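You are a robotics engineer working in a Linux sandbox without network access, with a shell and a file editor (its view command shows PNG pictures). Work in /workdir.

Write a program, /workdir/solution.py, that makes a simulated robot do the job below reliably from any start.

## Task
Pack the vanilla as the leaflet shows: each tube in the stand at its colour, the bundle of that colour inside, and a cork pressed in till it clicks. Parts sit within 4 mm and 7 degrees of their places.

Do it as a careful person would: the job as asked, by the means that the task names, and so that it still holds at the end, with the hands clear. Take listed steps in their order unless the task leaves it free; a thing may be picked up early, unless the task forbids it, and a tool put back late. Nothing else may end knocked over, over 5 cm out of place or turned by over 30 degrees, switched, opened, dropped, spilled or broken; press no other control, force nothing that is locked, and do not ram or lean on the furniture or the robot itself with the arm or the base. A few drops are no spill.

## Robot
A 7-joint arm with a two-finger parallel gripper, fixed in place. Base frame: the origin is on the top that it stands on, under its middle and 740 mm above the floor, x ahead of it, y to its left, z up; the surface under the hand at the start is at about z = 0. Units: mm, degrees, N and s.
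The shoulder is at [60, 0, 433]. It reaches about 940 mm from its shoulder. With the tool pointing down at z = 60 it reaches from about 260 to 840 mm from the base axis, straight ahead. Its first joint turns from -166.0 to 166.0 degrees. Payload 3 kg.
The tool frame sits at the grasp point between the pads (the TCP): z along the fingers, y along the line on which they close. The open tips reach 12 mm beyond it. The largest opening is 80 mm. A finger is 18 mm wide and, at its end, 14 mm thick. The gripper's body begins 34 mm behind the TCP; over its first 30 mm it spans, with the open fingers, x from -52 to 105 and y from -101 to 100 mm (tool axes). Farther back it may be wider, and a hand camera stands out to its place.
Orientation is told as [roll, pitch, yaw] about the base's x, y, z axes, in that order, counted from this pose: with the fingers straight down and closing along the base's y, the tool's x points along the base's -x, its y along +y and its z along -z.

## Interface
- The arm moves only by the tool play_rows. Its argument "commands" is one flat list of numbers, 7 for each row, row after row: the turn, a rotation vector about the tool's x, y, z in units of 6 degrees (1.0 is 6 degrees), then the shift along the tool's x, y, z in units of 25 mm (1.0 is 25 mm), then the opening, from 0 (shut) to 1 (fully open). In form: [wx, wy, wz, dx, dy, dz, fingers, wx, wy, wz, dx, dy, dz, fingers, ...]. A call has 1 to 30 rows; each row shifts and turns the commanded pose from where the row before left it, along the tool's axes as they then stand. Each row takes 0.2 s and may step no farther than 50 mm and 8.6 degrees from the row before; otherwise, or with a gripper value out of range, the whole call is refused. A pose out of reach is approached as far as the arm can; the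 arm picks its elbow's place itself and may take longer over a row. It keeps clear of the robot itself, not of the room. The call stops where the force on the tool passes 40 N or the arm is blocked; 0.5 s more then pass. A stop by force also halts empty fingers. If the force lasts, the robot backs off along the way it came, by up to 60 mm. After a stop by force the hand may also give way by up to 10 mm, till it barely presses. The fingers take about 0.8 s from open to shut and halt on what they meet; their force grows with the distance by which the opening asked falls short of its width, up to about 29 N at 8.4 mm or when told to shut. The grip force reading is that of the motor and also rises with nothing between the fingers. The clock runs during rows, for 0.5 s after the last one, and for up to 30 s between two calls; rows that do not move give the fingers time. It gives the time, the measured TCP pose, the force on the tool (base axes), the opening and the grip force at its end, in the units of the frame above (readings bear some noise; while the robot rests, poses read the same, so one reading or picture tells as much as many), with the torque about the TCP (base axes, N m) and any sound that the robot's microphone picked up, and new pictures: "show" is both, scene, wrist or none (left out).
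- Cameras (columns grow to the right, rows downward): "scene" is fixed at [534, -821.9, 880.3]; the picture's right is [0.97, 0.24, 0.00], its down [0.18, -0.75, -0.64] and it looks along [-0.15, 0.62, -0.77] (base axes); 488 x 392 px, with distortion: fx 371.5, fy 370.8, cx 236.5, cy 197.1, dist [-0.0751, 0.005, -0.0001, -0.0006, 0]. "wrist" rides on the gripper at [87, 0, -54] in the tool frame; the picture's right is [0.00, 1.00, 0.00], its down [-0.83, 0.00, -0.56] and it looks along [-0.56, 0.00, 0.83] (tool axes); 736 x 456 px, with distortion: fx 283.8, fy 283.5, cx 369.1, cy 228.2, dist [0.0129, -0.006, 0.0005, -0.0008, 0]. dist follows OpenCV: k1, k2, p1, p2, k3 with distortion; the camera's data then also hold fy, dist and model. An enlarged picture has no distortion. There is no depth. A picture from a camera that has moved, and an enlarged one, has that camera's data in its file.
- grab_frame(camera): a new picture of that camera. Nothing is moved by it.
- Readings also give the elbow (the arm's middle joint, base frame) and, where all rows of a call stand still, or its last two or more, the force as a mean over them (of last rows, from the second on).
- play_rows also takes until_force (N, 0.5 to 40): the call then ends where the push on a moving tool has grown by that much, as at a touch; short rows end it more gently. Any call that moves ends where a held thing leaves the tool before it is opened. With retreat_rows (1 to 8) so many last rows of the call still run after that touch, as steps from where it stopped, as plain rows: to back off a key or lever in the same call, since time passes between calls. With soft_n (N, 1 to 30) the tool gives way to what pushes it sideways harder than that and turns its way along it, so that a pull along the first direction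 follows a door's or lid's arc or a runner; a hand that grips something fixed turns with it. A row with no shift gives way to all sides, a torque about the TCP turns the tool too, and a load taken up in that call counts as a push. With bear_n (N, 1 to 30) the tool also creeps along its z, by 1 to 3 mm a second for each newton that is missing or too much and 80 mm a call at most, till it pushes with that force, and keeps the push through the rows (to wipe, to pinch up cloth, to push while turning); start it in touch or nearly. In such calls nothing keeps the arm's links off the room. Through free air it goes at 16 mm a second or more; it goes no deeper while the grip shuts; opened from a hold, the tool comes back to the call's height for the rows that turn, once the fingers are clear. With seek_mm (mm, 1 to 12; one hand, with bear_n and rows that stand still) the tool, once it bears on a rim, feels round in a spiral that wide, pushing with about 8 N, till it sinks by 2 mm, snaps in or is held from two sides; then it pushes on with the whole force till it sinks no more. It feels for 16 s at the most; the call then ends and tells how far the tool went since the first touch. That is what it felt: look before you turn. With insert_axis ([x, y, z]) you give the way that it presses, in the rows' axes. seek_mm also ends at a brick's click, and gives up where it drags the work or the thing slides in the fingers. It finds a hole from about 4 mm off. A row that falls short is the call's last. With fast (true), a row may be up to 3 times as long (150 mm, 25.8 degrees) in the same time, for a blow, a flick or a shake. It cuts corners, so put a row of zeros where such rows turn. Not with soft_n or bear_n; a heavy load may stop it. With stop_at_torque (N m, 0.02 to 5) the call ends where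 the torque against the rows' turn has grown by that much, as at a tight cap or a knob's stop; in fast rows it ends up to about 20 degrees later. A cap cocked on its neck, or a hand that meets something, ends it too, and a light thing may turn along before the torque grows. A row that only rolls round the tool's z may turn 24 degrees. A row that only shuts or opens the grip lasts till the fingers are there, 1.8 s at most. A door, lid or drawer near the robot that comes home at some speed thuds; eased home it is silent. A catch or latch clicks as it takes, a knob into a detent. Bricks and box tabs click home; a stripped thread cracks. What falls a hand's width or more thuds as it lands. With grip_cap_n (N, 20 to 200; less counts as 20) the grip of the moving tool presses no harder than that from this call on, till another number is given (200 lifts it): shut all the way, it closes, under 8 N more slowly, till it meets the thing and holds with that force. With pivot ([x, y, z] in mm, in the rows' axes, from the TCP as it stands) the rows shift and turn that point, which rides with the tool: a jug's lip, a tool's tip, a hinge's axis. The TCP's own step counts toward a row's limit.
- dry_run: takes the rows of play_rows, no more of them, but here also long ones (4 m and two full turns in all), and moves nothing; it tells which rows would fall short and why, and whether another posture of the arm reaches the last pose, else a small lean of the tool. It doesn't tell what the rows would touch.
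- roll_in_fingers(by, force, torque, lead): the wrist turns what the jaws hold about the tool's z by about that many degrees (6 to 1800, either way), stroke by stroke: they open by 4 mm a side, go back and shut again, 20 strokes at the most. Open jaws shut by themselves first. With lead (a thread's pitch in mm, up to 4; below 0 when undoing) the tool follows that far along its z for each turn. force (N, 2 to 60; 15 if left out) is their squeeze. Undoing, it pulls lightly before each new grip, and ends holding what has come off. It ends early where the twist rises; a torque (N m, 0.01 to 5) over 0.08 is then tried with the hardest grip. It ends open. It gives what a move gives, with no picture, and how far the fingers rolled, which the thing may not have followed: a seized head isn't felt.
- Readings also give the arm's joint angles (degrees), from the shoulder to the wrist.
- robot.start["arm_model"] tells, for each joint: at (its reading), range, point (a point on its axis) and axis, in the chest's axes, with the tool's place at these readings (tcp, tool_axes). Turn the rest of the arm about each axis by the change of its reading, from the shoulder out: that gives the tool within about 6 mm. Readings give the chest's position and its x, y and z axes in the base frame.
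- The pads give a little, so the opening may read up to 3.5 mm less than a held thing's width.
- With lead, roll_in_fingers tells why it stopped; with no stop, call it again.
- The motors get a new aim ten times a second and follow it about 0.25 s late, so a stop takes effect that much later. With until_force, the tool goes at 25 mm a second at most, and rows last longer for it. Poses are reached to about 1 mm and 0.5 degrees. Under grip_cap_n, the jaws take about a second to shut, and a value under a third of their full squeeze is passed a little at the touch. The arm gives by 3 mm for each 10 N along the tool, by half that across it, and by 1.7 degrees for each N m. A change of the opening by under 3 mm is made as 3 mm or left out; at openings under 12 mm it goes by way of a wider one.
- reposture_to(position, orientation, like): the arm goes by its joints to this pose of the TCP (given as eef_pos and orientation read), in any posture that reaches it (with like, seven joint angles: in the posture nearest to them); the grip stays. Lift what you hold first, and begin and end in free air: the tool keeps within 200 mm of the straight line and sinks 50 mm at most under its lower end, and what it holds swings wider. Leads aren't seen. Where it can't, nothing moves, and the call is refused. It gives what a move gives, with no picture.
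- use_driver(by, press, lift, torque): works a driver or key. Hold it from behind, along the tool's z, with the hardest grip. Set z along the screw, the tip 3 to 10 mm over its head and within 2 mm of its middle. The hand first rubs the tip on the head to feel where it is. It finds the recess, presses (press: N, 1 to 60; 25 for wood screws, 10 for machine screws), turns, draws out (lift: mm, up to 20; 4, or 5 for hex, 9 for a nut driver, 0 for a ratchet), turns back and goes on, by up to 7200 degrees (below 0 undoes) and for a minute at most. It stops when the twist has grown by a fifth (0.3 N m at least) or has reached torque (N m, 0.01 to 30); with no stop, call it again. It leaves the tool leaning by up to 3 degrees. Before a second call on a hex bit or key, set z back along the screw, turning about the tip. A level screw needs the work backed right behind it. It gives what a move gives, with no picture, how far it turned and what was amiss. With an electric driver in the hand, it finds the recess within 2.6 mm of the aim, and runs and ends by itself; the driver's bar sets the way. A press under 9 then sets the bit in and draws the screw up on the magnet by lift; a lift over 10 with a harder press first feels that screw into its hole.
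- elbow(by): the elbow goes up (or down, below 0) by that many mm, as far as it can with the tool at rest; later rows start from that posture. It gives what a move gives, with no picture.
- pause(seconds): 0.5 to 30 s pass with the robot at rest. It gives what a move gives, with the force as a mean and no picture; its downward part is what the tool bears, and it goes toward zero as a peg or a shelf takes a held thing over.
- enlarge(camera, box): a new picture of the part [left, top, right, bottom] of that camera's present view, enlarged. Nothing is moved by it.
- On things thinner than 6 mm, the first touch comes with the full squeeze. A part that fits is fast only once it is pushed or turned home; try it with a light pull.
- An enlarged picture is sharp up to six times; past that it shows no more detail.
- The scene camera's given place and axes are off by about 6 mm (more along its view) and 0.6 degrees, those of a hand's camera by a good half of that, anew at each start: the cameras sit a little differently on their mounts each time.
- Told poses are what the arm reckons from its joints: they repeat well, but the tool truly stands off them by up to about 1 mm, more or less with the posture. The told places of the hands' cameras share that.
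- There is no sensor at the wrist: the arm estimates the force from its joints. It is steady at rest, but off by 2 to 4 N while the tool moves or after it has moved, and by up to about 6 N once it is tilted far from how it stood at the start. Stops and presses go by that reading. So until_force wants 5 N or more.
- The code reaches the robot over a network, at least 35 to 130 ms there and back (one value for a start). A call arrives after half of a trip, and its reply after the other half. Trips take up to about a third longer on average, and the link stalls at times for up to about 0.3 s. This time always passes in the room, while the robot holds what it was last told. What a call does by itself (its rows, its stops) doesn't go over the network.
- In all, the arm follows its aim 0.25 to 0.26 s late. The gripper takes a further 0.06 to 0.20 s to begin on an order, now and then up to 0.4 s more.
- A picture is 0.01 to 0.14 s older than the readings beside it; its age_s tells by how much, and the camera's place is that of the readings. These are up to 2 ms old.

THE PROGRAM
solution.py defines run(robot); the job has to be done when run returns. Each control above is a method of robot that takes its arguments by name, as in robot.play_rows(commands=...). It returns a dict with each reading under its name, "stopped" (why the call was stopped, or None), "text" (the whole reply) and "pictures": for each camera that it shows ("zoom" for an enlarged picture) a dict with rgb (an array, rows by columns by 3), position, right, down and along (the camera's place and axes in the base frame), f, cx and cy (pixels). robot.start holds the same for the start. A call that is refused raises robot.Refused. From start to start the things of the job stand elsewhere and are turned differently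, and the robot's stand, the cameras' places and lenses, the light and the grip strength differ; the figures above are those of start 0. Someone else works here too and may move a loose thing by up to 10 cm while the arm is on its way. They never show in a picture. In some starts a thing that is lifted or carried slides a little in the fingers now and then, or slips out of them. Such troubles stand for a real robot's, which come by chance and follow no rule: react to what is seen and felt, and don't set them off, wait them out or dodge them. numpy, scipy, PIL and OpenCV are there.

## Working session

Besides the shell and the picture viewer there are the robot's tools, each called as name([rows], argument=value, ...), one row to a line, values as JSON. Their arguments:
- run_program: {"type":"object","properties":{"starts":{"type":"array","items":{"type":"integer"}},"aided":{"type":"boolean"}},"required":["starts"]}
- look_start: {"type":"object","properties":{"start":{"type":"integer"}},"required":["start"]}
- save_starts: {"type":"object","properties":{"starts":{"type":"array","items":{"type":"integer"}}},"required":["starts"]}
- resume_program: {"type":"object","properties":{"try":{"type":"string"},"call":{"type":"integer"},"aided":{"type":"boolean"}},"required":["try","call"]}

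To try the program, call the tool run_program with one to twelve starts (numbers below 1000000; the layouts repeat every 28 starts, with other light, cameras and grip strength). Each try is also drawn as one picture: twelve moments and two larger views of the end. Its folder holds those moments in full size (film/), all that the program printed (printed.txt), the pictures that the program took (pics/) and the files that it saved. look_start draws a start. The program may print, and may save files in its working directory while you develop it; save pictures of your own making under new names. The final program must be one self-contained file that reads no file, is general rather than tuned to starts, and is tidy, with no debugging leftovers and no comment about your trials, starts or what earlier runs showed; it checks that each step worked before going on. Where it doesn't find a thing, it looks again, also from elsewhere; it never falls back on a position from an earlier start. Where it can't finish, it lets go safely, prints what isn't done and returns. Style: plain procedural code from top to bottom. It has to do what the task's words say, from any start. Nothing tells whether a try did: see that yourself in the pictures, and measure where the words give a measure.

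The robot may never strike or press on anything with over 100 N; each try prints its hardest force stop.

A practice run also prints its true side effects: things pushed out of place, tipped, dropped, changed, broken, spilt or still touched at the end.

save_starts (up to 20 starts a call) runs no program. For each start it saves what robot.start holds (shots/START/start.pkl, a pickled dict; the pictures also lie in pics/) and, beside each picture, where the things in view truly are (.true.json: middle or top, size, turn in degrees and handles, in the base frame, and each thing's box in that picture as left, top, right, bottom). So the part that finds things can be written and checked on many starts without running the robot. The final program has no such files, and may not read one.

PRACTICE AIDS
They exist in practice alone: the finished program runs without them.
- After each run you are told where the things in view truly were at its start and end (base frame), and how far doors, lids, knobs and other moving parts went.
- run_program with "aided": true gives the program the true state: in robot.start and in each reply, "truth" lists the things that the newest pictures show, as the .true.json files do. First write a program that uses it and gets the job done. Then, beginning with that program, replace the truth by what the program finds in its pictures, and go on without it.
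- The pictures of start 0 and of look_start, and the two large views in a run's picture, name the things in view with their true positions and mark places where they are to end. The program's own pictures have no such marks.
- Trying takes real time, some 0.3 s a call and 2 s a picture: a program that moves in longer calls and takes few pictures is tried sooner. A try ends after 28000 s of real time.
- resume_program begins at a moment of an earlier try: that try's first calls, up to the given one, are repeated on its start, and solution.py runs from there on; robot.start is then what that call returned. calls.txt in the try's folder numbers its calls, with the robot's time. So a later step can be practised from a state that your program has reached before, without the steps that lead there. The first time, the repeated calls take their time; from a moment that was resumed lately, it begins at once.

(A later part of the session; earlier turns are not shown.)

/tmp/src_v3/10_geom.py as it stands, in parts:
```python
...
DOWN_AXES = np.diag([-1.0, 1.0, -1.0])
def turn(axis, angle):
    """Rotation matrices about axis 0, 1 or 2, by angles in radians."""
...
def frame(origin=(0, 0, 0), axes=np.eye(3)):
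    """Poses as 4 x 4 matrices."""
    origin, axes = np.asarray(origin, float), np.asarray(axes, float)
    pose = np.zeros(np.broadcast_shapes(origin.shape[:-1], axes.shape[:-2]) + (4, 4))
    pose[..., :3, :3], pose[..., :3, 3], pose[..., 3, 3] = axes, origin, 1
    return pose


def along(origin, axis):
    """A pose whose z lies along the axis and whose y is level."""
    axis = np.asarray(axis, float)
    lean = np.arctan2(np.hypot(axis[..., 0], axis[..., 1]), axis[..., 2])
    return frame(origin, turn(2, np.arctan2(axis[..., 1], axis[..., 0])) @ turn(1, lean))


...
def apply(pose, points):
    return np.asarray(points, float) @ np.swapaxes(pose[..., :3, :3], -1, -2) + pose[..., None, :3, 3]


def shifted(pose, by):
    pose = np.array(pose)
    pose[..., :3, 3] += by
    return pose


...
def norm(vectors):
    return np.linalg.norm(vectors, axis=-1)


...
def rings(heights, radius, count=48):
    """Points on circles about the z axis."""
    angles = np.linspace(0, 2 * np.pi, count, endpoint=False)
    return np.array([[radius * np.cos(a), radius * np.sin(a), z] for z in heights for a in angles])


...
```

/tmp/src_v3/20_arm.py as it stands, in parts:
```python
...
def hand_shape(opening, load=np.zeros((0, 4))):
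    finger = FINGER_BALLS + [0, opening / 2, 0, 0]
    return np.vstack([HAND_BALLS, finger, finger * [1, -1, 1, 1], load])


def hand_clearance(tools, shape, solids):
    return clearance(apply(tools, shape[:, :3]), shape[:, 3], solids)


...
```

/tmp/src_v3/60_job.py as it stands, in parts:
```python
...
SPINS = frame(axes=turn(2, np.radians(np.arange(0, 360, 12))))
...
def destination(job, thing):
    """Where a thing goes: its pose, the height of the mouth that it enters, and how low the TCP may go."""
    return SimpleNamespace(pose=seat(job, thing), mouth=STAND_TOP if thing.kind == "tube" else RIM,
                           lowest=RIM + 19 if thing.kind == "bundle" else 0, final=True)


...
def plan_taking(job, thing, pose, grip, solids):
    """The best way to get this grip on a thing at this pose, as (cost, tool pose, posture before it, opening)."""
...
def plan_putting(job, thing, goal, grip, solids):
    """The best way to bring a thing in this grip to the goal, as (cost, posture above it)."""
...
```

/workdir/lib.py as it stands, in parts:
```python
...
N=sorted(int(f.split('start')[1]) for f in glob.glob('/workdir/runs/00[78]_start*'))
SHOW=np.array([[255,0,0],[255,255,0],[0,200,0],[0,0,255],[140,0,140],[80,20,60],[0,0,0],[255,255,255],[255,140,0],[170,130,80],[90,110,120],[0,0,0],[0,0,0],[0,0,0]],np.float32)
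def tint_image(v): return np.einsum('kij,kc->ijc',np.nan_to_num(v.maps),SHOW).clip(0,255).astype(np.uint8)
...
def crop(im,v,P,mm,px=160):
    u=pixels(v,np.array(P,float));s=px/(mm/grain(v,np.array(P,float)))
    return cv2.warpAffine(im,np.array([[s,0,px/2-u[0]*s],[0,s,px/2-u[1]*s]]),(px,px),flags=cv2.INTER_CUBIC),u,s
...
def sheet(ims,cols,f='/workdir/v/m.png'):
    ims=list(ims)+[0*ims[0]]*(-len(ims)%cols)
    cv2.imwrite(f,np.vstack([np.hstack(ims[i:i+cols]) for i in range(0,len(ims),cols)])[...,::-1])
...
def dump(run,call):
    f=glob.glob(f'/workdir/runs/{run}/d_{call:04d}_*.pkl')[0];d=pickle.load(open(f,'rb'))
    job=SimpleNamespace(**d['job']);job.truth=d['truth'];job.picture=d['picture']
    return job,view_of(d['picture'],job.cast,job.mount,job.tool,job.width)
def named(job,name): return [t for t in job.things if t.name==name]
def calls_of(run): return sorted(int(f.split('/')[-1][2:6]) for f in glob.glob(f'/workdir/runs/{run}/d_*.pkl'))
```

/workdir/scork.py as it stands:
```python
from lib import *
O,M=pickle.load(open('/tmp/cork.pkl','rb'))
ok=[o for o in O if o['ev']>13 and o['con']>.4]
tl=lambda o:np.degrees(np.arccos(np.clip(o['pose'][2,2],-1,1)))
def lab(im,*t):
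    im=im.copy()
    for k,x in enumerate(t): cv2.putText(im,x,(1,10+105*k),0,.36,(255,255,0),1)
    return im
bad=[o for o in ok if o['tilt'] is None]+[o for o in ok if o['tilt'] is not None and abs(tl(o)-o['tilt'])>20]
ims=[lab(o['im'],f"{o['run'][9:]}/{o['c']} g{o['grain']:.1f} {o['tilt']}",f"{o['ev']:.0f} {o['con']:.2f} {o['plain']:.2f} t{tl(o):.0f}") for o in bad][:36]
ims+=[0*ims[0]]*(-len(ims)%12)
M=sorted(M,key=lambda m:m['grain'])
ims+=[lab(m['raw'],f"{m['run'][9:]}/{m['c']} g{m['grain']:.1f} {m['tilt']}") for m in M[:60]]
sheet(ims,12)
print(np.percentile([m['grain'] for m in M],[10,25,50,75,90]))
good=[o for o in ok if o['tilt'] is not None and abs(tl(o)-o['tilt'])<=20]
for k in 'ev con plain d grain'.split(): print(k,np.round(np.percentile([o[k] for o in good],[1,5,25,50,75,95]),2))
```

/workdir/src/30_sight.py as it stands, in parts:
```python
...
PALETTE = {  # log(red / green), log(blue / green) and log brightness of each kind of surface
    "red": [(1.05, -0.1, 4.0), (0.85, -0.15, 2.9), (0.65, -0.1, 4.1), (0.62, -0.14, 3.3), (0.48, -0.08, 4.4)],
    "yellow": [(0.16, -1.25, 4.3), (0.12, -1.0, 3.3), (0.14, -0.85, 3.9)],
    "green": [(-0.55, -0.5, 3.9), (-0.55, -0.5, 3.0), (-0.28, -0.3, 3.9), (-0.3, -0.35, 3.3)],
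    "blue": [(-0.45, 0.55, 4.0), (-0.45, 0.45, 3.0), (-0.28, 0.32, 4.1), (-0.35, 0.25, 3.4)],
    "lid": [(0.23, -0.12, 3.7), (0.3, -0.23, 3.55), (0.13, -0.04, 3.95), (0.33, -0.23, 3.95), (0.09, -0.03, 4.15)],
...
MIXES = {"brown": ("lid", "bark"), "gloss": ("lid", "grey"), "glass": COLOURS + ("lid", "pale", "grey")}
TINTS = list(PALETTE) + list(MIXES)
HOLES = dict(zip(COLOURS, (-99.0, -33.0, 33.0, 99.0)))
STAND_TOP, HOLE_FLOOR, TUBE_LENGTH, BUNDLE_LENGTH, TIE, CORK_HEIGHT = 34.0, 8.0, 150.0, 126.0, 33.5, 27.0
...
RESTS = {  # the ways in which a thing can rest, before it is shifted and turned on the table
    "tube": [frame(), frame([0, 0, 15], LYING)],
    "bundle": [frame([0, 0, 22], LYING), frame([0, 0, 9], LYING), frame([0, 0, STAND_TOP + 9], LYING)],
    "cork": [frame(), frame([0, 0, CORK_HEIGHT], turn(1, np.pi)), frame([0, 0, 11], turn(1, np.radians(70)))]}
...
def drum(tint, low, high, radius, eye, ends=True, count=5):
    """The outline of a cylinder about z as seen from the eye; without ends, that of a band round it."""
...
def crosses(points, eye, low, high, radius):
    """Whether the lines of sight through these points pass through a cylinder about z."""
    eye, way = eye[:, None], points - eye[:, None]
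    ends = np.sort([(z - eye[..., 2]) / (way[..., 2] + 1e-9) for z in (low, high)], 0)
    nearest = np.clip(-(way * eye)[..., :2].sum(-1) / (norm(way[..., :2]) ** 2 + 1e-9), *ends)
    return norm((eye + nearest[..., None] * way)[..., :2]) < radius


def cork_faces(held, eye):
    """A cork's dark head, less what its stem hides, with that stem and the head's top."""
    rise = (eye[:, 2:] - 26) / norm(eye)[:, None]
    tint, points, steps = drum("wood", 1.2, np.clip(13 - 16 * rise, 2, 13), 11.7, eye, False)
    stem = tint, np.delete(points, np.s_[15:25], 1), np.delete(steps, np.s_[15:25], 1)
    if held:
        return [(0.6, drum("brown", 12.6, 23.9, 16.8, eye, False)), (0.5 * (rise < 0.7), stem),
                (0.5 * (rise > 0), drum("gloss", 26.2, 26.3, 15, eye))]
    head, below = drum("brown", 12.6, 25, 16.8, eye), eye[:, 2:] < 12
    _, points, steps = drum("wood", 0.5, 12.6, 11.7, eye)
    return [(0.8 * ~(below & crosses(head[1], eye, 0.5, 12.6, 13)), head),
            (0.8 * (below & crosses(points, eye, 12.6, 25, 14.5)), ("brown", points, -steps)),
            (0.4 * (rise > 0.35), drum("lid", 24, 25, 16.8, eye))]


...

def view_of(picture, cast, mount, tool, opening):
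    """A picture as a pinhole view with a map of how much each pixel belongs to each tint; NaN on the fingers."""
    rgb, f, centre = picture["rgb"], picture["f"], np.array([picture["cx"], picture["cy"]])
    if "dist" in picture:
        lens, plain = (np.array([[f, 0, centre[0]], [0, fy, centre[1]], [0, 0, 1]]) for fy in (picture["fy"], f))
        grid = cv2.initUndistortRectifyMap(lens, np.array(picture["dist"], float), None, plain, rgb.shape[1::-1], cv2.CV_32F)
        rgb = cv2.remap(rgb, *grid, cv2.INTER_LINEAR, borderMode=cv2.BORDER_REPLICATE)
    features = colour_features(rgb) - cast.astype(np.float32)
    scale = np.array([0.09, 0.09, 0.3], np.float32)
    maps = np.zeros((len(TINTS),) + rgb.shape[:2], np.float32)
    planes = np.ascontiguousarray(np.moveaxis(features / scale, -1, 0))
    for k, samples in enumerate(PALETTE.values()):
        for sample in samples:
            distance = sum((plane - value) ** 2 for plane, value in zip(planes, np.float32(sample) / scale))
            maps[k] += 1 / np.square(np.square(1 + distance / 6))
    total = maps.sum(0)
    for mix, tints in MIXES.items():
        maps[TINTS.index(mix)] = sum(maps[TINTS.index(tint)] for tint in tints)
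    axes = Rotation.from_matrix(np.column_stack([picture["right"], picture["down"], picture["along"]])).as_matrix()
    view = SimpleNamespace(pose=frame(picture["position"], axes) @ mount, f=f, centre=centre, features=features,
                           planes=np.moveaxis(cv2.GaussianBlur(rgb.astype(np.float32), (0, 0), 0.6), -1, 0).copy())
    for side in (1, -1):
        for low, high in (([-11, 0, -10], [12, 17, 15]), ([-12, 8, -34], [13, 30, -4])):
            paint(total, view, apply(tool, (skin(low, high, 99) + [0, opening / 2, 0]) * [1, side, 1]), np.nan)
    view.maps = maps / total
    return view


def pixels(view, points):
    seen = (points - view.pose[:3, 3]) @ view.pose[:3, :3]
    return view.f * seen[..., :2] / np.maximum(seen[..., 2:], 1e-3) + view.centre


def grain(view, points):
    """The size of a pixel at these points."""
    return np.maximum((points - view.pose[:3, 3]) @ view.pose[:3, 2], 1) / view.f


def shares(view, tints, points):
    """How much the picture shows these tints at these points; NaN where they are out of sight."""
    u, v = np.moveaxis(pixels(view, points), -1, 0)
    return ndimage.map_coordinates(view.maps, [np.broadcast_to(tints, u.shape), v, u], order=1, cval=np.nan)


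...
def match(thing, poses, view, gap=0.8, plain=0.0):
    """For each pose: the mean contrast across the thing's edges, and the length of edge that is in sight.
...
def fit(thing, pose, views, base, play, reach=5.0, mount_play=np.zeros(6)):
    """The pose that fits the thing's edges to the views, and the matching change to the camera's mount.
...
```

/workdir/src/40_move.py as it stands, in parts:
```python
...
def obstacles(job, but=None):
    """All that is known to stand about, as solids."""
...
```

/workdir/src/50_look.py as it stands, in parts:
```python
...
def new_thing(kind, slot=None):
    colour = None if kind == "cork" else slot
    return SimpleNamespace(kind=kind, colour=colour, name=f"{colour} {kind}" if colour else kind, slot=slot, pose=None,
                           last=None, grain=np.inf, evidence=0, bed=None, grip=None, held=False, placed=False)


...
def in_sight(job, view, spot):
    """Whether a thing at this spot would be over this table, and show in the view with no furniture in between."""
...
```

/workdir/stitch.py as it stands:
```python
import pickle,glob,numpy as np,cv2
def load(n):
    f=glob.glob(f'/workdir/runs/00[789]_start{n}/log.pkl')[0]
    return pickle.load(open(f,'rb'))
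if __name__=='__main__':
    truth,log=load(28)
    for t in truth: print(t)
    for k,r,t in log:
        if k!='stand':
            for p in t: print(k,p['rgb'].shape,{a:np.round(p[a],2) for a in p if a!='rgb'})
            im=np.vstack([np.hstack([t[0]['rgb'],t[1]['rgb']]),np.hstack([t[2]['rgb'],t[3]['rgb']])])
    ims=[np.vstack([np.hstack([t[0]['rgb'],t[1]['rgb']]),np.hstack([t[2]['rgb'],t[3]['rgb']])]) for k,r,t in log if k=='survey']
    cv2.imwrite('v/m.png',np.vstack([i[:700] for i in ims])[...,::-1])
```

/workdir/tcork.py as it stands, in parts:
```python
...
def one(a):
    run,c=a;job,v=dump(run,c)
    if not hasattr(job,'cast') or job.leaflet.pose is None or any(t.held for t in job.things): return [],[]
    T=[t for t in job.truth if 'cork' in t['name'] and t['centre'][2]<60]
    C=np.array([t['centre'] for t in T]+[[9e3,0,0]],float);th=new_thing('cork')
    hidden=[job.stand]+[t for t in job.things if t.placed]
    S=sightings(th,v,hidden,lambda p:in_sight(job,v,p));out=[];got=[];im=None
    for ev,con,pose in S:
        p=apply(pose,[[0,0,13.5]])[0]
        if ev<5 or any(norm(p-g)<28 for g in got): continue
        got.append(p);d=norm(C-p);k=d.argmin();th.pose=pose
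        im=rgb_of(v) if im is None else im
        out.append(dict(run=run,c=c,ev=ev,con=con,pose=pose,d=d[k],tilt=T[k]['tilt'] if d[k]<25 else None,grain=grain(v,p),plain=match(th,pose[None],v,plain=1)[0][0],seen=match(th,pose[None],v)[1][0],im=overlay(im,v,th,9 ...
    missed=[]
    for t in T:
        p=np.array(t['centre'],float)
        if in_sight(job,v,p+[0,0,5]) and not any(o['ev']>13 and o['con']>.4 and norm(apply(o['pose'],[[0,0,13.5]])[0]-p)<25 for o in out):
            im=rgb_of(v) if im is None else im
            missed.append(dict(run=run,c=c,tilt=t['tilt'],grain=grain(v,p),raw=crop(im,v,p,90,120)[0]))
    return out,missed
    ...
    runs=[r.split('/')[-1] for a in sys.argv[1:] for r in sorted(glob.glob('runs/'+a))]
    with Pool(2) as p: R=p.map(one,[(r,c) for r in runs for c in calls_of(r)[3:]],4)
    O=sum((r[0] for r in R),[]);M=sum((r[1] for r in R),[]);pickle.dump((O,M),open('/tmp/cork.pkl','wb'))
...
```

View /workdir/v/m.png

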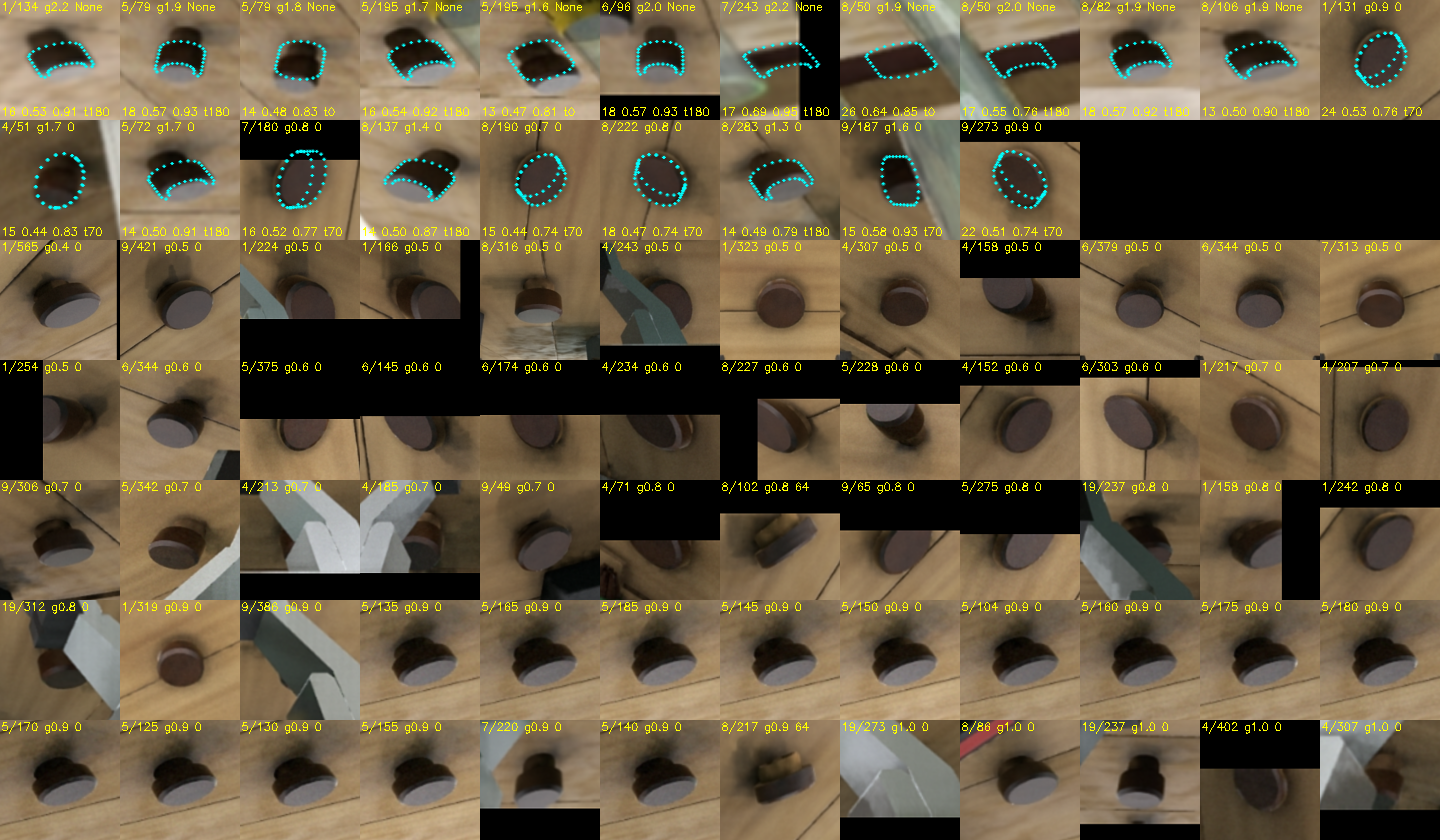

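```bash
cd /workdir; cat > ccol.py <<'E'
from lib import *
def feat(v,P):
    u,w=pixels(v,P).T
    return np.stack([ndimage.map_coordinates(v.features[...,k],[w,u],order=1,cval=np.nan) for k in range(3)],-1)
def one(a):
    run,c=a;job,v=dump(run,c);out=[]
    if job.leaflet.pose is None or any(t.held for t in job.things): return out
    for t in job.truth:
        if 'cork' not in t['name'] or t['centre'][2]>60 or t['tilt'] not in (0,180): continue
        p=np.array(t['centre'],float)
        if not in_sight(job,v,p+[0,0,5]) or grain(v,p)>1.5: continue
        pose=shifted(RESTS['cork'][t['tilt']//180],p*[1,1,0]);th=new_thing('cork')
        pose=fit(th,pose,[v],frame(p),[2,2,0,0,0,0],2)[0]
        if match(th,pose[None],v,plain=1)[0][0]<.6 or match(th,pose[None],v)[1][0]<70: continue
        eye=apply(np.linalg.inv(pose),[v.pose[:3,3]]);b=eye[0,:2]/norm(eye[0,:2]);S={}
        disc=lambda z,r:np.vstack([rings([z],r,10),rings([z],r/2,5)])
        side=rings([16,21],17,32);side=side[side[:,:2]@b>10];rise=eye[0,2]/norm(eye[0])
        if t['tilt']==0: S['top']=disc(27,11)
        else:
            S['end']=disc(0,7);st=rings([4,8],12,32);S['stem']=st[st[:,:2]@b>8] if rise>-.8 else st[:0]
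            un=rings([13],14.5,32);S['under']=un[un[:,:2]@b>3]
        if abs(rise)<.85: S['side']=side
        _,pts,_=drum('x',13,25,20,eye);ring=pts[0]
        ring=ring[~crosses(ring[None],eye,0,13,15)[0]]
        S['near']=ring;S['far']=rings([13],50,16)
        for k,P in S.items():
            F=feat(v,apply(pose,P));out+=[(k,run,*f) for f in F if np.isfinite(f).all()]
    return out
from multiprocessing import Pool
with Pool(2) as p: R=sum(p.map(one,[(r.split('/')[-1],c) for r in sorted(glob.glob('runs/01[3-6]*')) for c in calls_of(r.split('/')[-1])[3:]],4),[])
pickle.dump(R,open('/tmp/ccol.pkl','wb'))
E
export OMP_NUM_THREADS=1 OPENBLAS_NUM_THREADS=1; time timeout 500 python3 ccol.py; python3 - <<'E'
import pickle,numpy as np,cv2
R=pickle.load(open('/tmp/ccol.pkl','rb'))
cols={'far':(120,120,120),'near':(0,160,0),'top':(255,0,255),'side':(0,0,255),'under':(255,0,0),'stem':(0,200,255),'end':(0,120,255)}
rows=[]
for grp in (['far','near'],['top'],['side','under','stem','end']):
  ims=[]
  for i,j,(a,b),(c,d) in ((0,2,(-.2,.8),(2,5.2)),(1,2,(-.9,.3),(2,5.2)),(0,1,(-.2,.8),(-.9,.3))):
    im=np.full((330,450,3),255,np.uint8)
    for x in np.arange(np.ceil(a*10),b*10)/10:
        X=int((x-a)/(b-a)*450);cv2.line(im,(X,0),(X,330),(225,225,225));cv2.putText(im,f'{x:.1f}',(X-10,325),0,.33,(0,0,0))
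    for y in (np.arange(2,5.2,.5) if j==2 else np.arange(-.8,.3,.2)):
        Y=int(330-(y-c)/(d-c)*330);cv2.line(im,(0,Y),(450,Y),(225,225,225));cv2.putText(im,f'{y:.1f}',(0,Y),0,.33,(0,0,0))
    for k in grp:
        F=np.array([r[2:] for r in R if r[0]==k]);X=((F[:,i]-a)/(b-a)*450).astype(int).clip(0,449);Y=(330-(F[:,j]-c)/(d-c)*330).astype(int).clip(0,329);im[Y,X]=cols[k]
    cv2.putText(im,f'{grp} {"rbL"[i]}-{"rbL"[j]}',(40,14),0,.45,(0,0,0));ims.append(im)
  rows.append(np.hstack(ims))
cv2.imwrite('/workdir/v/m.png',np.vstack(rows))
print({k:sum(r[0]==k for r in R) for k in cols})
E
```

```text
{'far': 7753, 'near': 12575, 'top': 7328, 'side': 7687, 'under': 275, 'stem': 68, 'end': 300}
real	0m53.973s
user	1m30.362s
sys	0m15.035s
```

View /workdir/v/m.png

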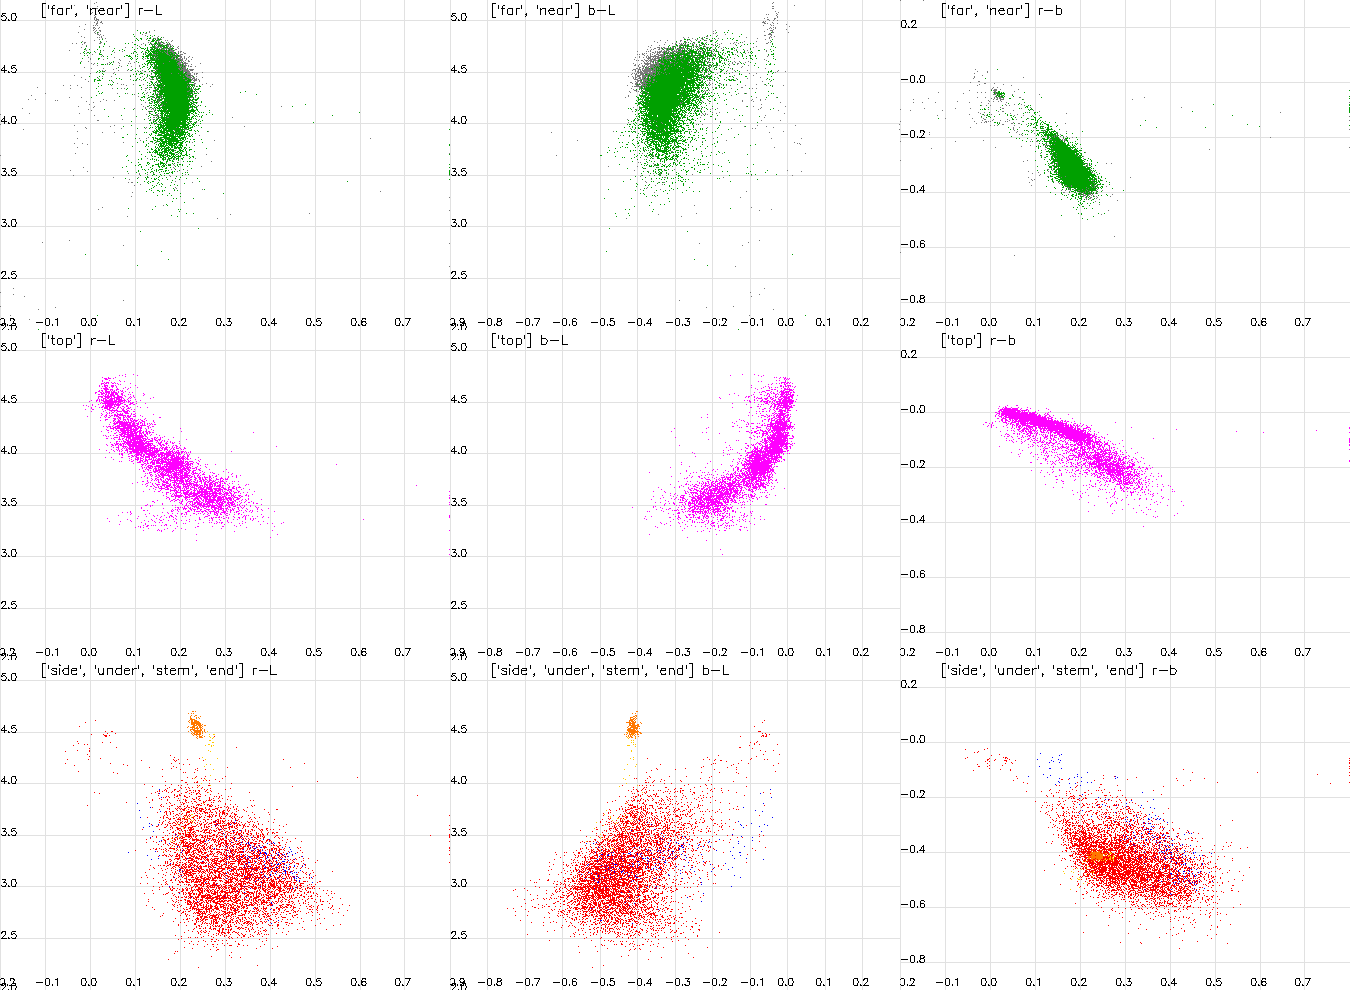

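```bash
cd /workdir; python3 - <<'E'
p='src/30_sight.py';s=open(p).read()
s=s.replace('''TINTS = list(PALETTE) + list(MIXES)
''','''SHADES = {  # finer shades, which tell a cork's head from the table and its shadows
    "top": [(0.31, -0.23, 3.55), (0.25, -0.16, 3.65), (0.19, -0.08, 3.88), (0.1, -0.03, 4.15), (0.04, -0.01, 4.55),
            (0.17, -0.13, 3.45)],
    "rim": [(0.24, -0.48, 2.95), (0.33, -0.54, 2.85), (0.42, -0.5, 3.05), (0.33, -0.42, 3.35), (0.38, -0.33, 3.3),
            (0.26, -0.36, 2.85), (0.3, -0.3, 3.75)],
    "table": [(0.15, -0.24, 4.65), (0.19, -0.34, 4.6), (0.2, -0.34, 4.15), (0.15, -0.26, 4.1), (0.18, -0.34, 3.65),
              (0.24, -0.42, 4.45), (0.23, -0.43, 3.9)]}
TINTS = list(PALETTE) + list(MIXES) + ["top", "head"]
''')
a=s.index('    scale = np.array([0.09');b=s.index('    axes = Rotation.from_matrix(np.column_stack([picture["right"]')
s=s[:a]+'''    maps, shades = likeness(features, PALETTE, [0.09, 0.09, 0.3]), likeness(features, SHADES, [0.035, 0.04, 0.17])
    total, fine = sum(maps.values()), sum(shades.values()) + 0.01
    maps |= {mix: sum(maps[tint] for tint in tints) for mix, tints in MIXES.items()}
    maps |= {"top": shades["top"] / fine * total, "head": (shades["top"] + shades["rim"]) / fine * total}
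'''+s[b:]
s=s.replace("view.maps = maps / total","view.maps = np.array([maps[tint] for tint in TINTS]) / total")
s=s.replace('''def view_of(''','''def likeness(features, palette, scale):
    """For each kind of surface in the palette, a map of how near the pixels come to it."""
    planes, scale = np.moveaxis(features, -1, 0), np.float32(scale) * np.float32(6) ** 0.5
    planes = [plane / step for plane, step in zip(planes, scale)]

    def near(sample):
        return 1 / np.square(np.square(1 + sum((plane - value) ** 2 for plane, value in zip(planes, np.float32(sample) / scale))))

    return {name: sum(map(near, samples)) for name, samples in palette.items()}


def view_of(''')
s=s.replace('''head, below = drum("brown", 12.6, 25, 16.8, eye)''','''head, below = drum("head", 12.6, 25.5, 16.8, eye)''').replace('''("brown", points, -steps)),
            (0.4 * (rise > 0.35), drum("lid", 24, 25, 16.8, eye))]''','''("head", points, -steps)),
            (0.4 * (rise > 0.35), drum("top", 24, 25.5, 16.8, eye))]''')
open(p,'w').write(s)
s=open('lib.py').read()
s=s.replace("[0,0,0],[0,0,0],[0,0,0]],np.float32)","[0,0,0],[0,0,0],[0,0,0],[0,0,0],[0,0,0]],np.float32)")
s+='''def fine_image(v): return (np.nan_to_num(np.stack([v.maps[-1],v.maps[-1]-v.maps[-2],v.maps[-2]],-1))*255).clip(0,255).astype(np.uint8)
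'''
open('lib.py','w').write(s)
s=open('tcork.py').read()
s=s.replace("for c in calls_of(r)[3:]],4)","for c in calls_of(r)[3:] if not(r=='016_start5' and 125<c<190)],4)").replace("raw=crop(im,v,p,90,120)[0]))","raw=crop(im,v,p,90,120)[0],fine=crop(fine_image(v),v,p,90,120)[0]))")
s=s.replace("if in_sight(job,v,p+[0,0,5]) and not any","if in_sight(job,v,p+[0,0,5]) and np.isfinite(shares(v,0,p+rings([0],22,8))).all() and not any")
open('tcork.py','w').write(s)
E
export OMP_NUM_THREADS=1 OPENBLAS_NUM_THREADS=1; python3 -V; python3 - <<'E'
from lib import *
ims=[]
for r,c in (('016_start8',190),('016_start5',135),('016_start1',630)):
    t=time.time();job,v=dump(r,c);print(time.time()-t,v.maps.dtype);ims+=[job.picture['rgb'],fine_image(v)]
sheet(ims,2)
E
```

```text
Python 3.13.15
0.18797588348388672 float32
0.13914728164672852 float32
0.1378326416015625 float32
```

View /workdir/v/m.png

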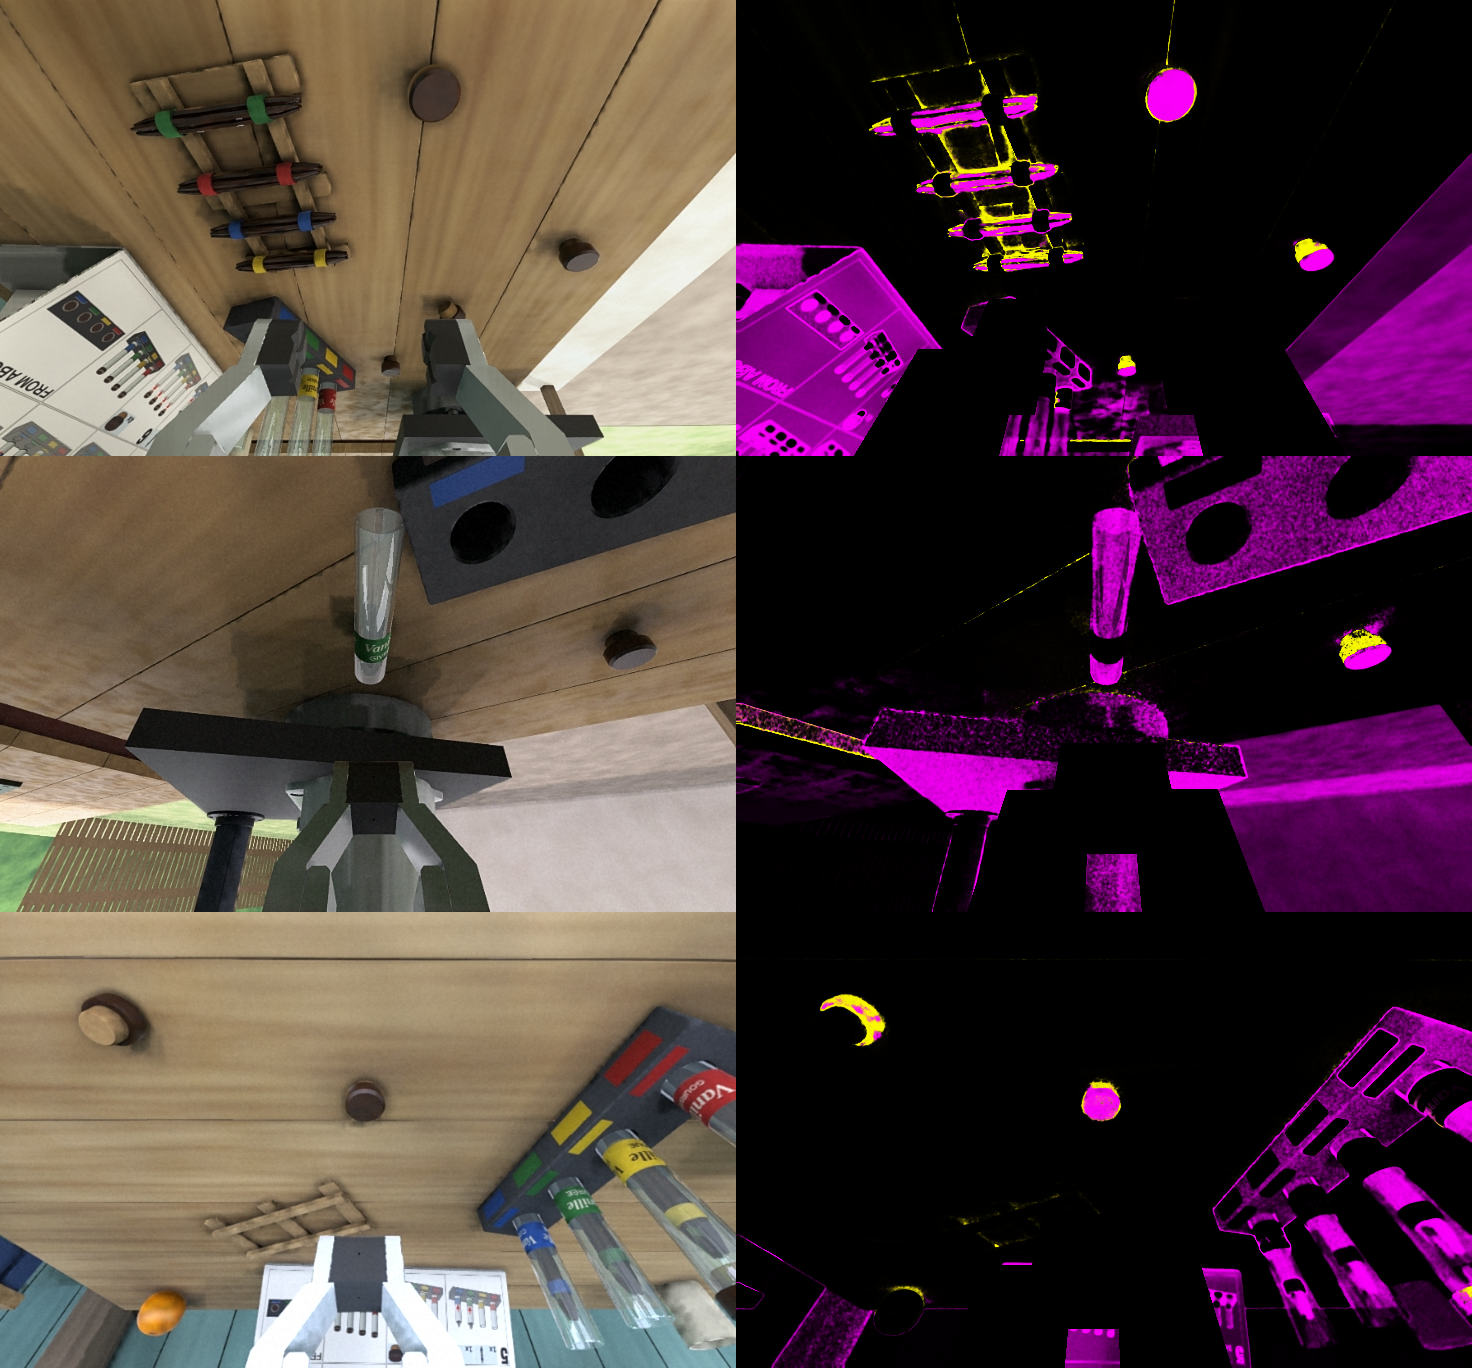

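```bash
cd /workdir; python3 - <<'E'
p='src/30_sight.py';s=open(p).read()
s=s.replace('''              (0.24, -0.42, 4.45), (0.23, -0.43, 3.9)]}''','''              (0.24, -0.42, 4.45), (0.23, -0.43, 3.9)],
    "grey": [(0.0, 0.0, 3.2), (0.0, 0.0, 3.7), (0.04, -0.12, 3.6), (0.02, -0.1, 4.1), (0.02, -0.11, 4.55), (0.01, -0.04, 5.0)]}''')
s=s.replace('''0.8 * ~(below & crosses(head[1], eye, 0.5, 12.6, 13))''','''0.8 * ~crosses(head[1], eye, 0.5, 12.6, 13.5)''')
open(p,'w').write(s)
E
export OMP_NUM_THREADS=1 OPENBLAS_NUM_THREADS=1; time timeout 550 python3 tcork.py '016_*'; sed -i "s/lab(m\['raw'\],/lab(np.vstack([m['raw'][25:85],m['fine'][25:85]]),/" scork.py; python3 scork.py
```

```text
accepted 435 false 23 wrong rest 12 missed 35
[1.08891003 1.36907374 1.63097901 2.02509438 2.19268056]
ev [14.37 17.12 27.43 35.07 41.4  49.57]
con [0.47 0.52 0.61 0.67 0.72 0.83]
plain [0.7  0.77 0.84 0.87 0.9  0.93]
d [0.54 0.67 1.1  1.66 2.5  3.72]
grain [0.48 0.52 0.87 1.1  1.4  1.9 ]
real	3m34.368s
user	6m47.896s
sys	0m14.912s
```

View /workdir/v/m.png

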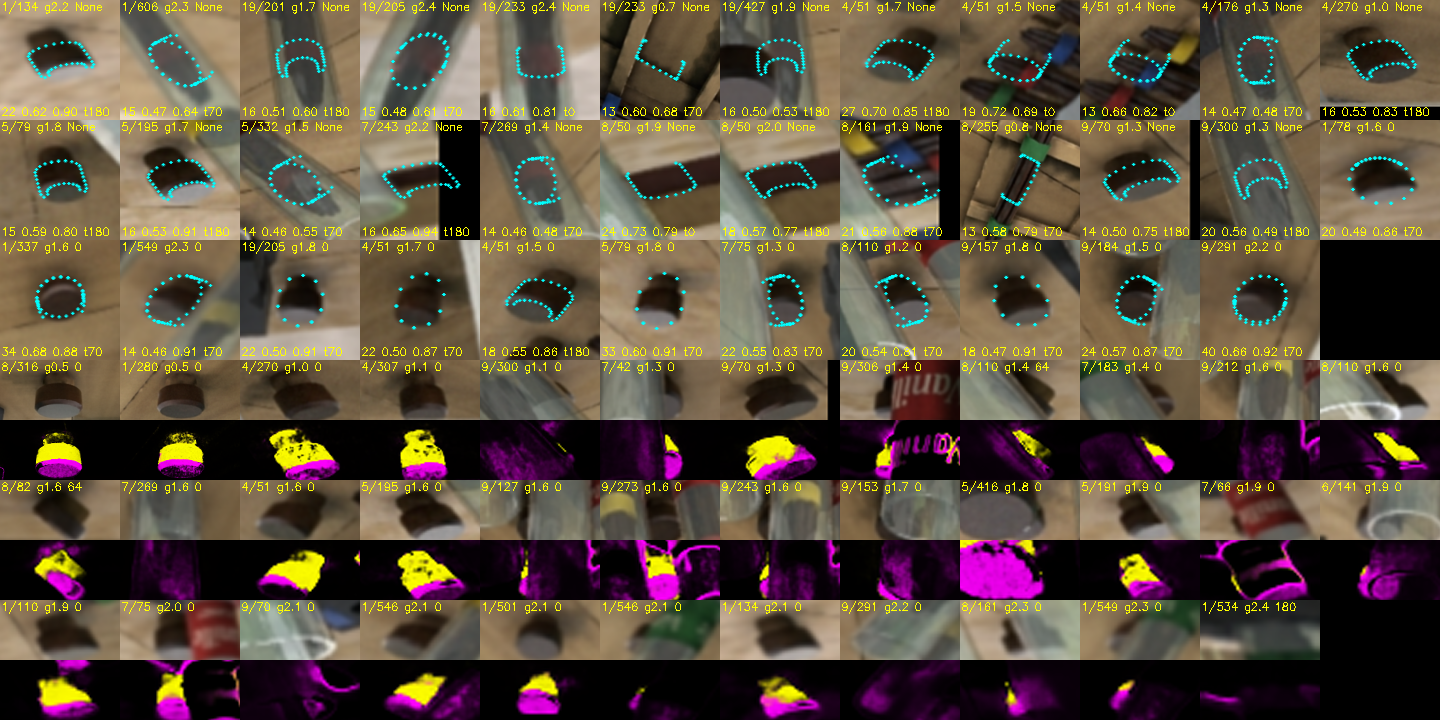

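```bash
cd /workdir; export OMP_NUM_THREADS=1 OPENBLAS_NUM_THREADS=1; timeout 300 python3 - <<'E'
from lib import *
job,v=dump('016_start5',130);th=named(job,'green tube')[0];print(th.pose.round(2));S=obstacles(job,th)
goal=destination(job,th)
for lean in (-45,-60,-75,-90,-105,-120,60,75,90,105,120):
    row=f'{lean:5d}'
    for h in (20,45,60,75,92,104,122,139):
        grip=frame([3*np.sign(lean),0,h],turn(1,np.radians(lean))@DOWN_AXES)
        c,tool,entry,op=plan_taking(job,th,th.pose,grip,S)
        tools=(along(th.pose[:3,3],[th.pose[:3,2]])[:,None]@SPINS@grip).reshape(-1,4,4)
        row+=f' | {c:4.1f} {hand_clearance(tools,hand_shape(42),S).max():4.1f} {plan_putting(job,th,goal,grip,S)[0]:4.1f}'
    print(row)
E
```

```text
[[  0.    -0.22   0.98 170.57]
 [  0.     0.98   0.22  27.82]
 [ -1.     0.     0.    15.  ]
 [  0.     0.     0.     1.  ]]
  -45 |  3.6  3.2  inf |  3.5  2.3  2.6 |  inf -2.8  0.7 |  inf -4.2  0.7 |  inf -9.6  0.8 |  inf -8.8  0.8 |  inf -9.5  0.9 |  inf -15.7  0.7
  -60 |  inf -10.6  inf |  inf  0.1  inf |  3.9  3.1  inf |  inf -1.4  2.8 |  inf -3.9  1.6 |  inf -3.9  0.8 |  inf -8.9  0.7 |  inf -13.6  0.8
  -75 |  inf -24.5  inf |  inf -19.5  inf |  inf -8.5  inf |  4.4  2.4  inf |  inf  0.7  2.6 |  inf -3.0  1.9 |  inf -9.7  2.2 |  inf -13.0  0.8
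  -90 |  inf -23.1  inf |  inf -23.1  inf |  inf -22.0  inf |  inf -10.0  inf |  inf  0.9  inf |  inf -2.2  4.4 |  inf -9.9  3.5 |  inf -13.0  2.0
 -105 |  inf -26.3  inf |  inf -15.6  inf |  inf -9.8  inf |  inf -6.4  inf |  inf -2.7  inf |  inf -3.0  inf |  inf -10.0  inf |  inf -12.6  inf
 -120 |  inf -35.1  inf |  inf -19.4  inf |  inf -10.1  inf |  inf -2.8  inf |  inf  0.9  inf |  inf -3.9  inf |  inf -10.1  inf |  inf -13.4  inf
   60 |  inf -3.9  inf |  inf -11.1  3.4 |  inf -17.5  2.0 |  inf -14.3  1.0 |  inf -3.7  1.0 |  inf -3.7  1.1 |  inf -8.9  0.9 |  inf -13.6  0.9
   75 |  inf -3.0  inf |  inf -1.3  3.9 |  inf -3.0  3.6 |  inf -3.0  3.0 |  inf  0.7  2.0 |  inf -3.0  2.0 |  inf -9.7  1.5 |  inf -13.0  1.1
   90 |  inf -11.0  inf |  inf  6.0  inf |  5.1  6.0  inf |  3.8  6.0  inf |  4.0  3.2  2.3 |  inf -2.2  2.0 |  inf -9.9  1.9 |  inf -13.0  1.7
  105 |  inf -17.8  inf |  inf -9.2  inf |  inf  1.0  inf |  inf  4.1  inf |  inf  1.7  inf |  inf -3.0  inf |  inf -10.0  inf |  inf -12.6  2.4
  120 |  inf -22.4  inf |  inf -17.9  inf |  inf -10.1  inf |  inf -3.4  inf |  inf  0.9  inf |  inf -3.9  inf |  inf -10.1  inf |  inf -13.4  inf
```

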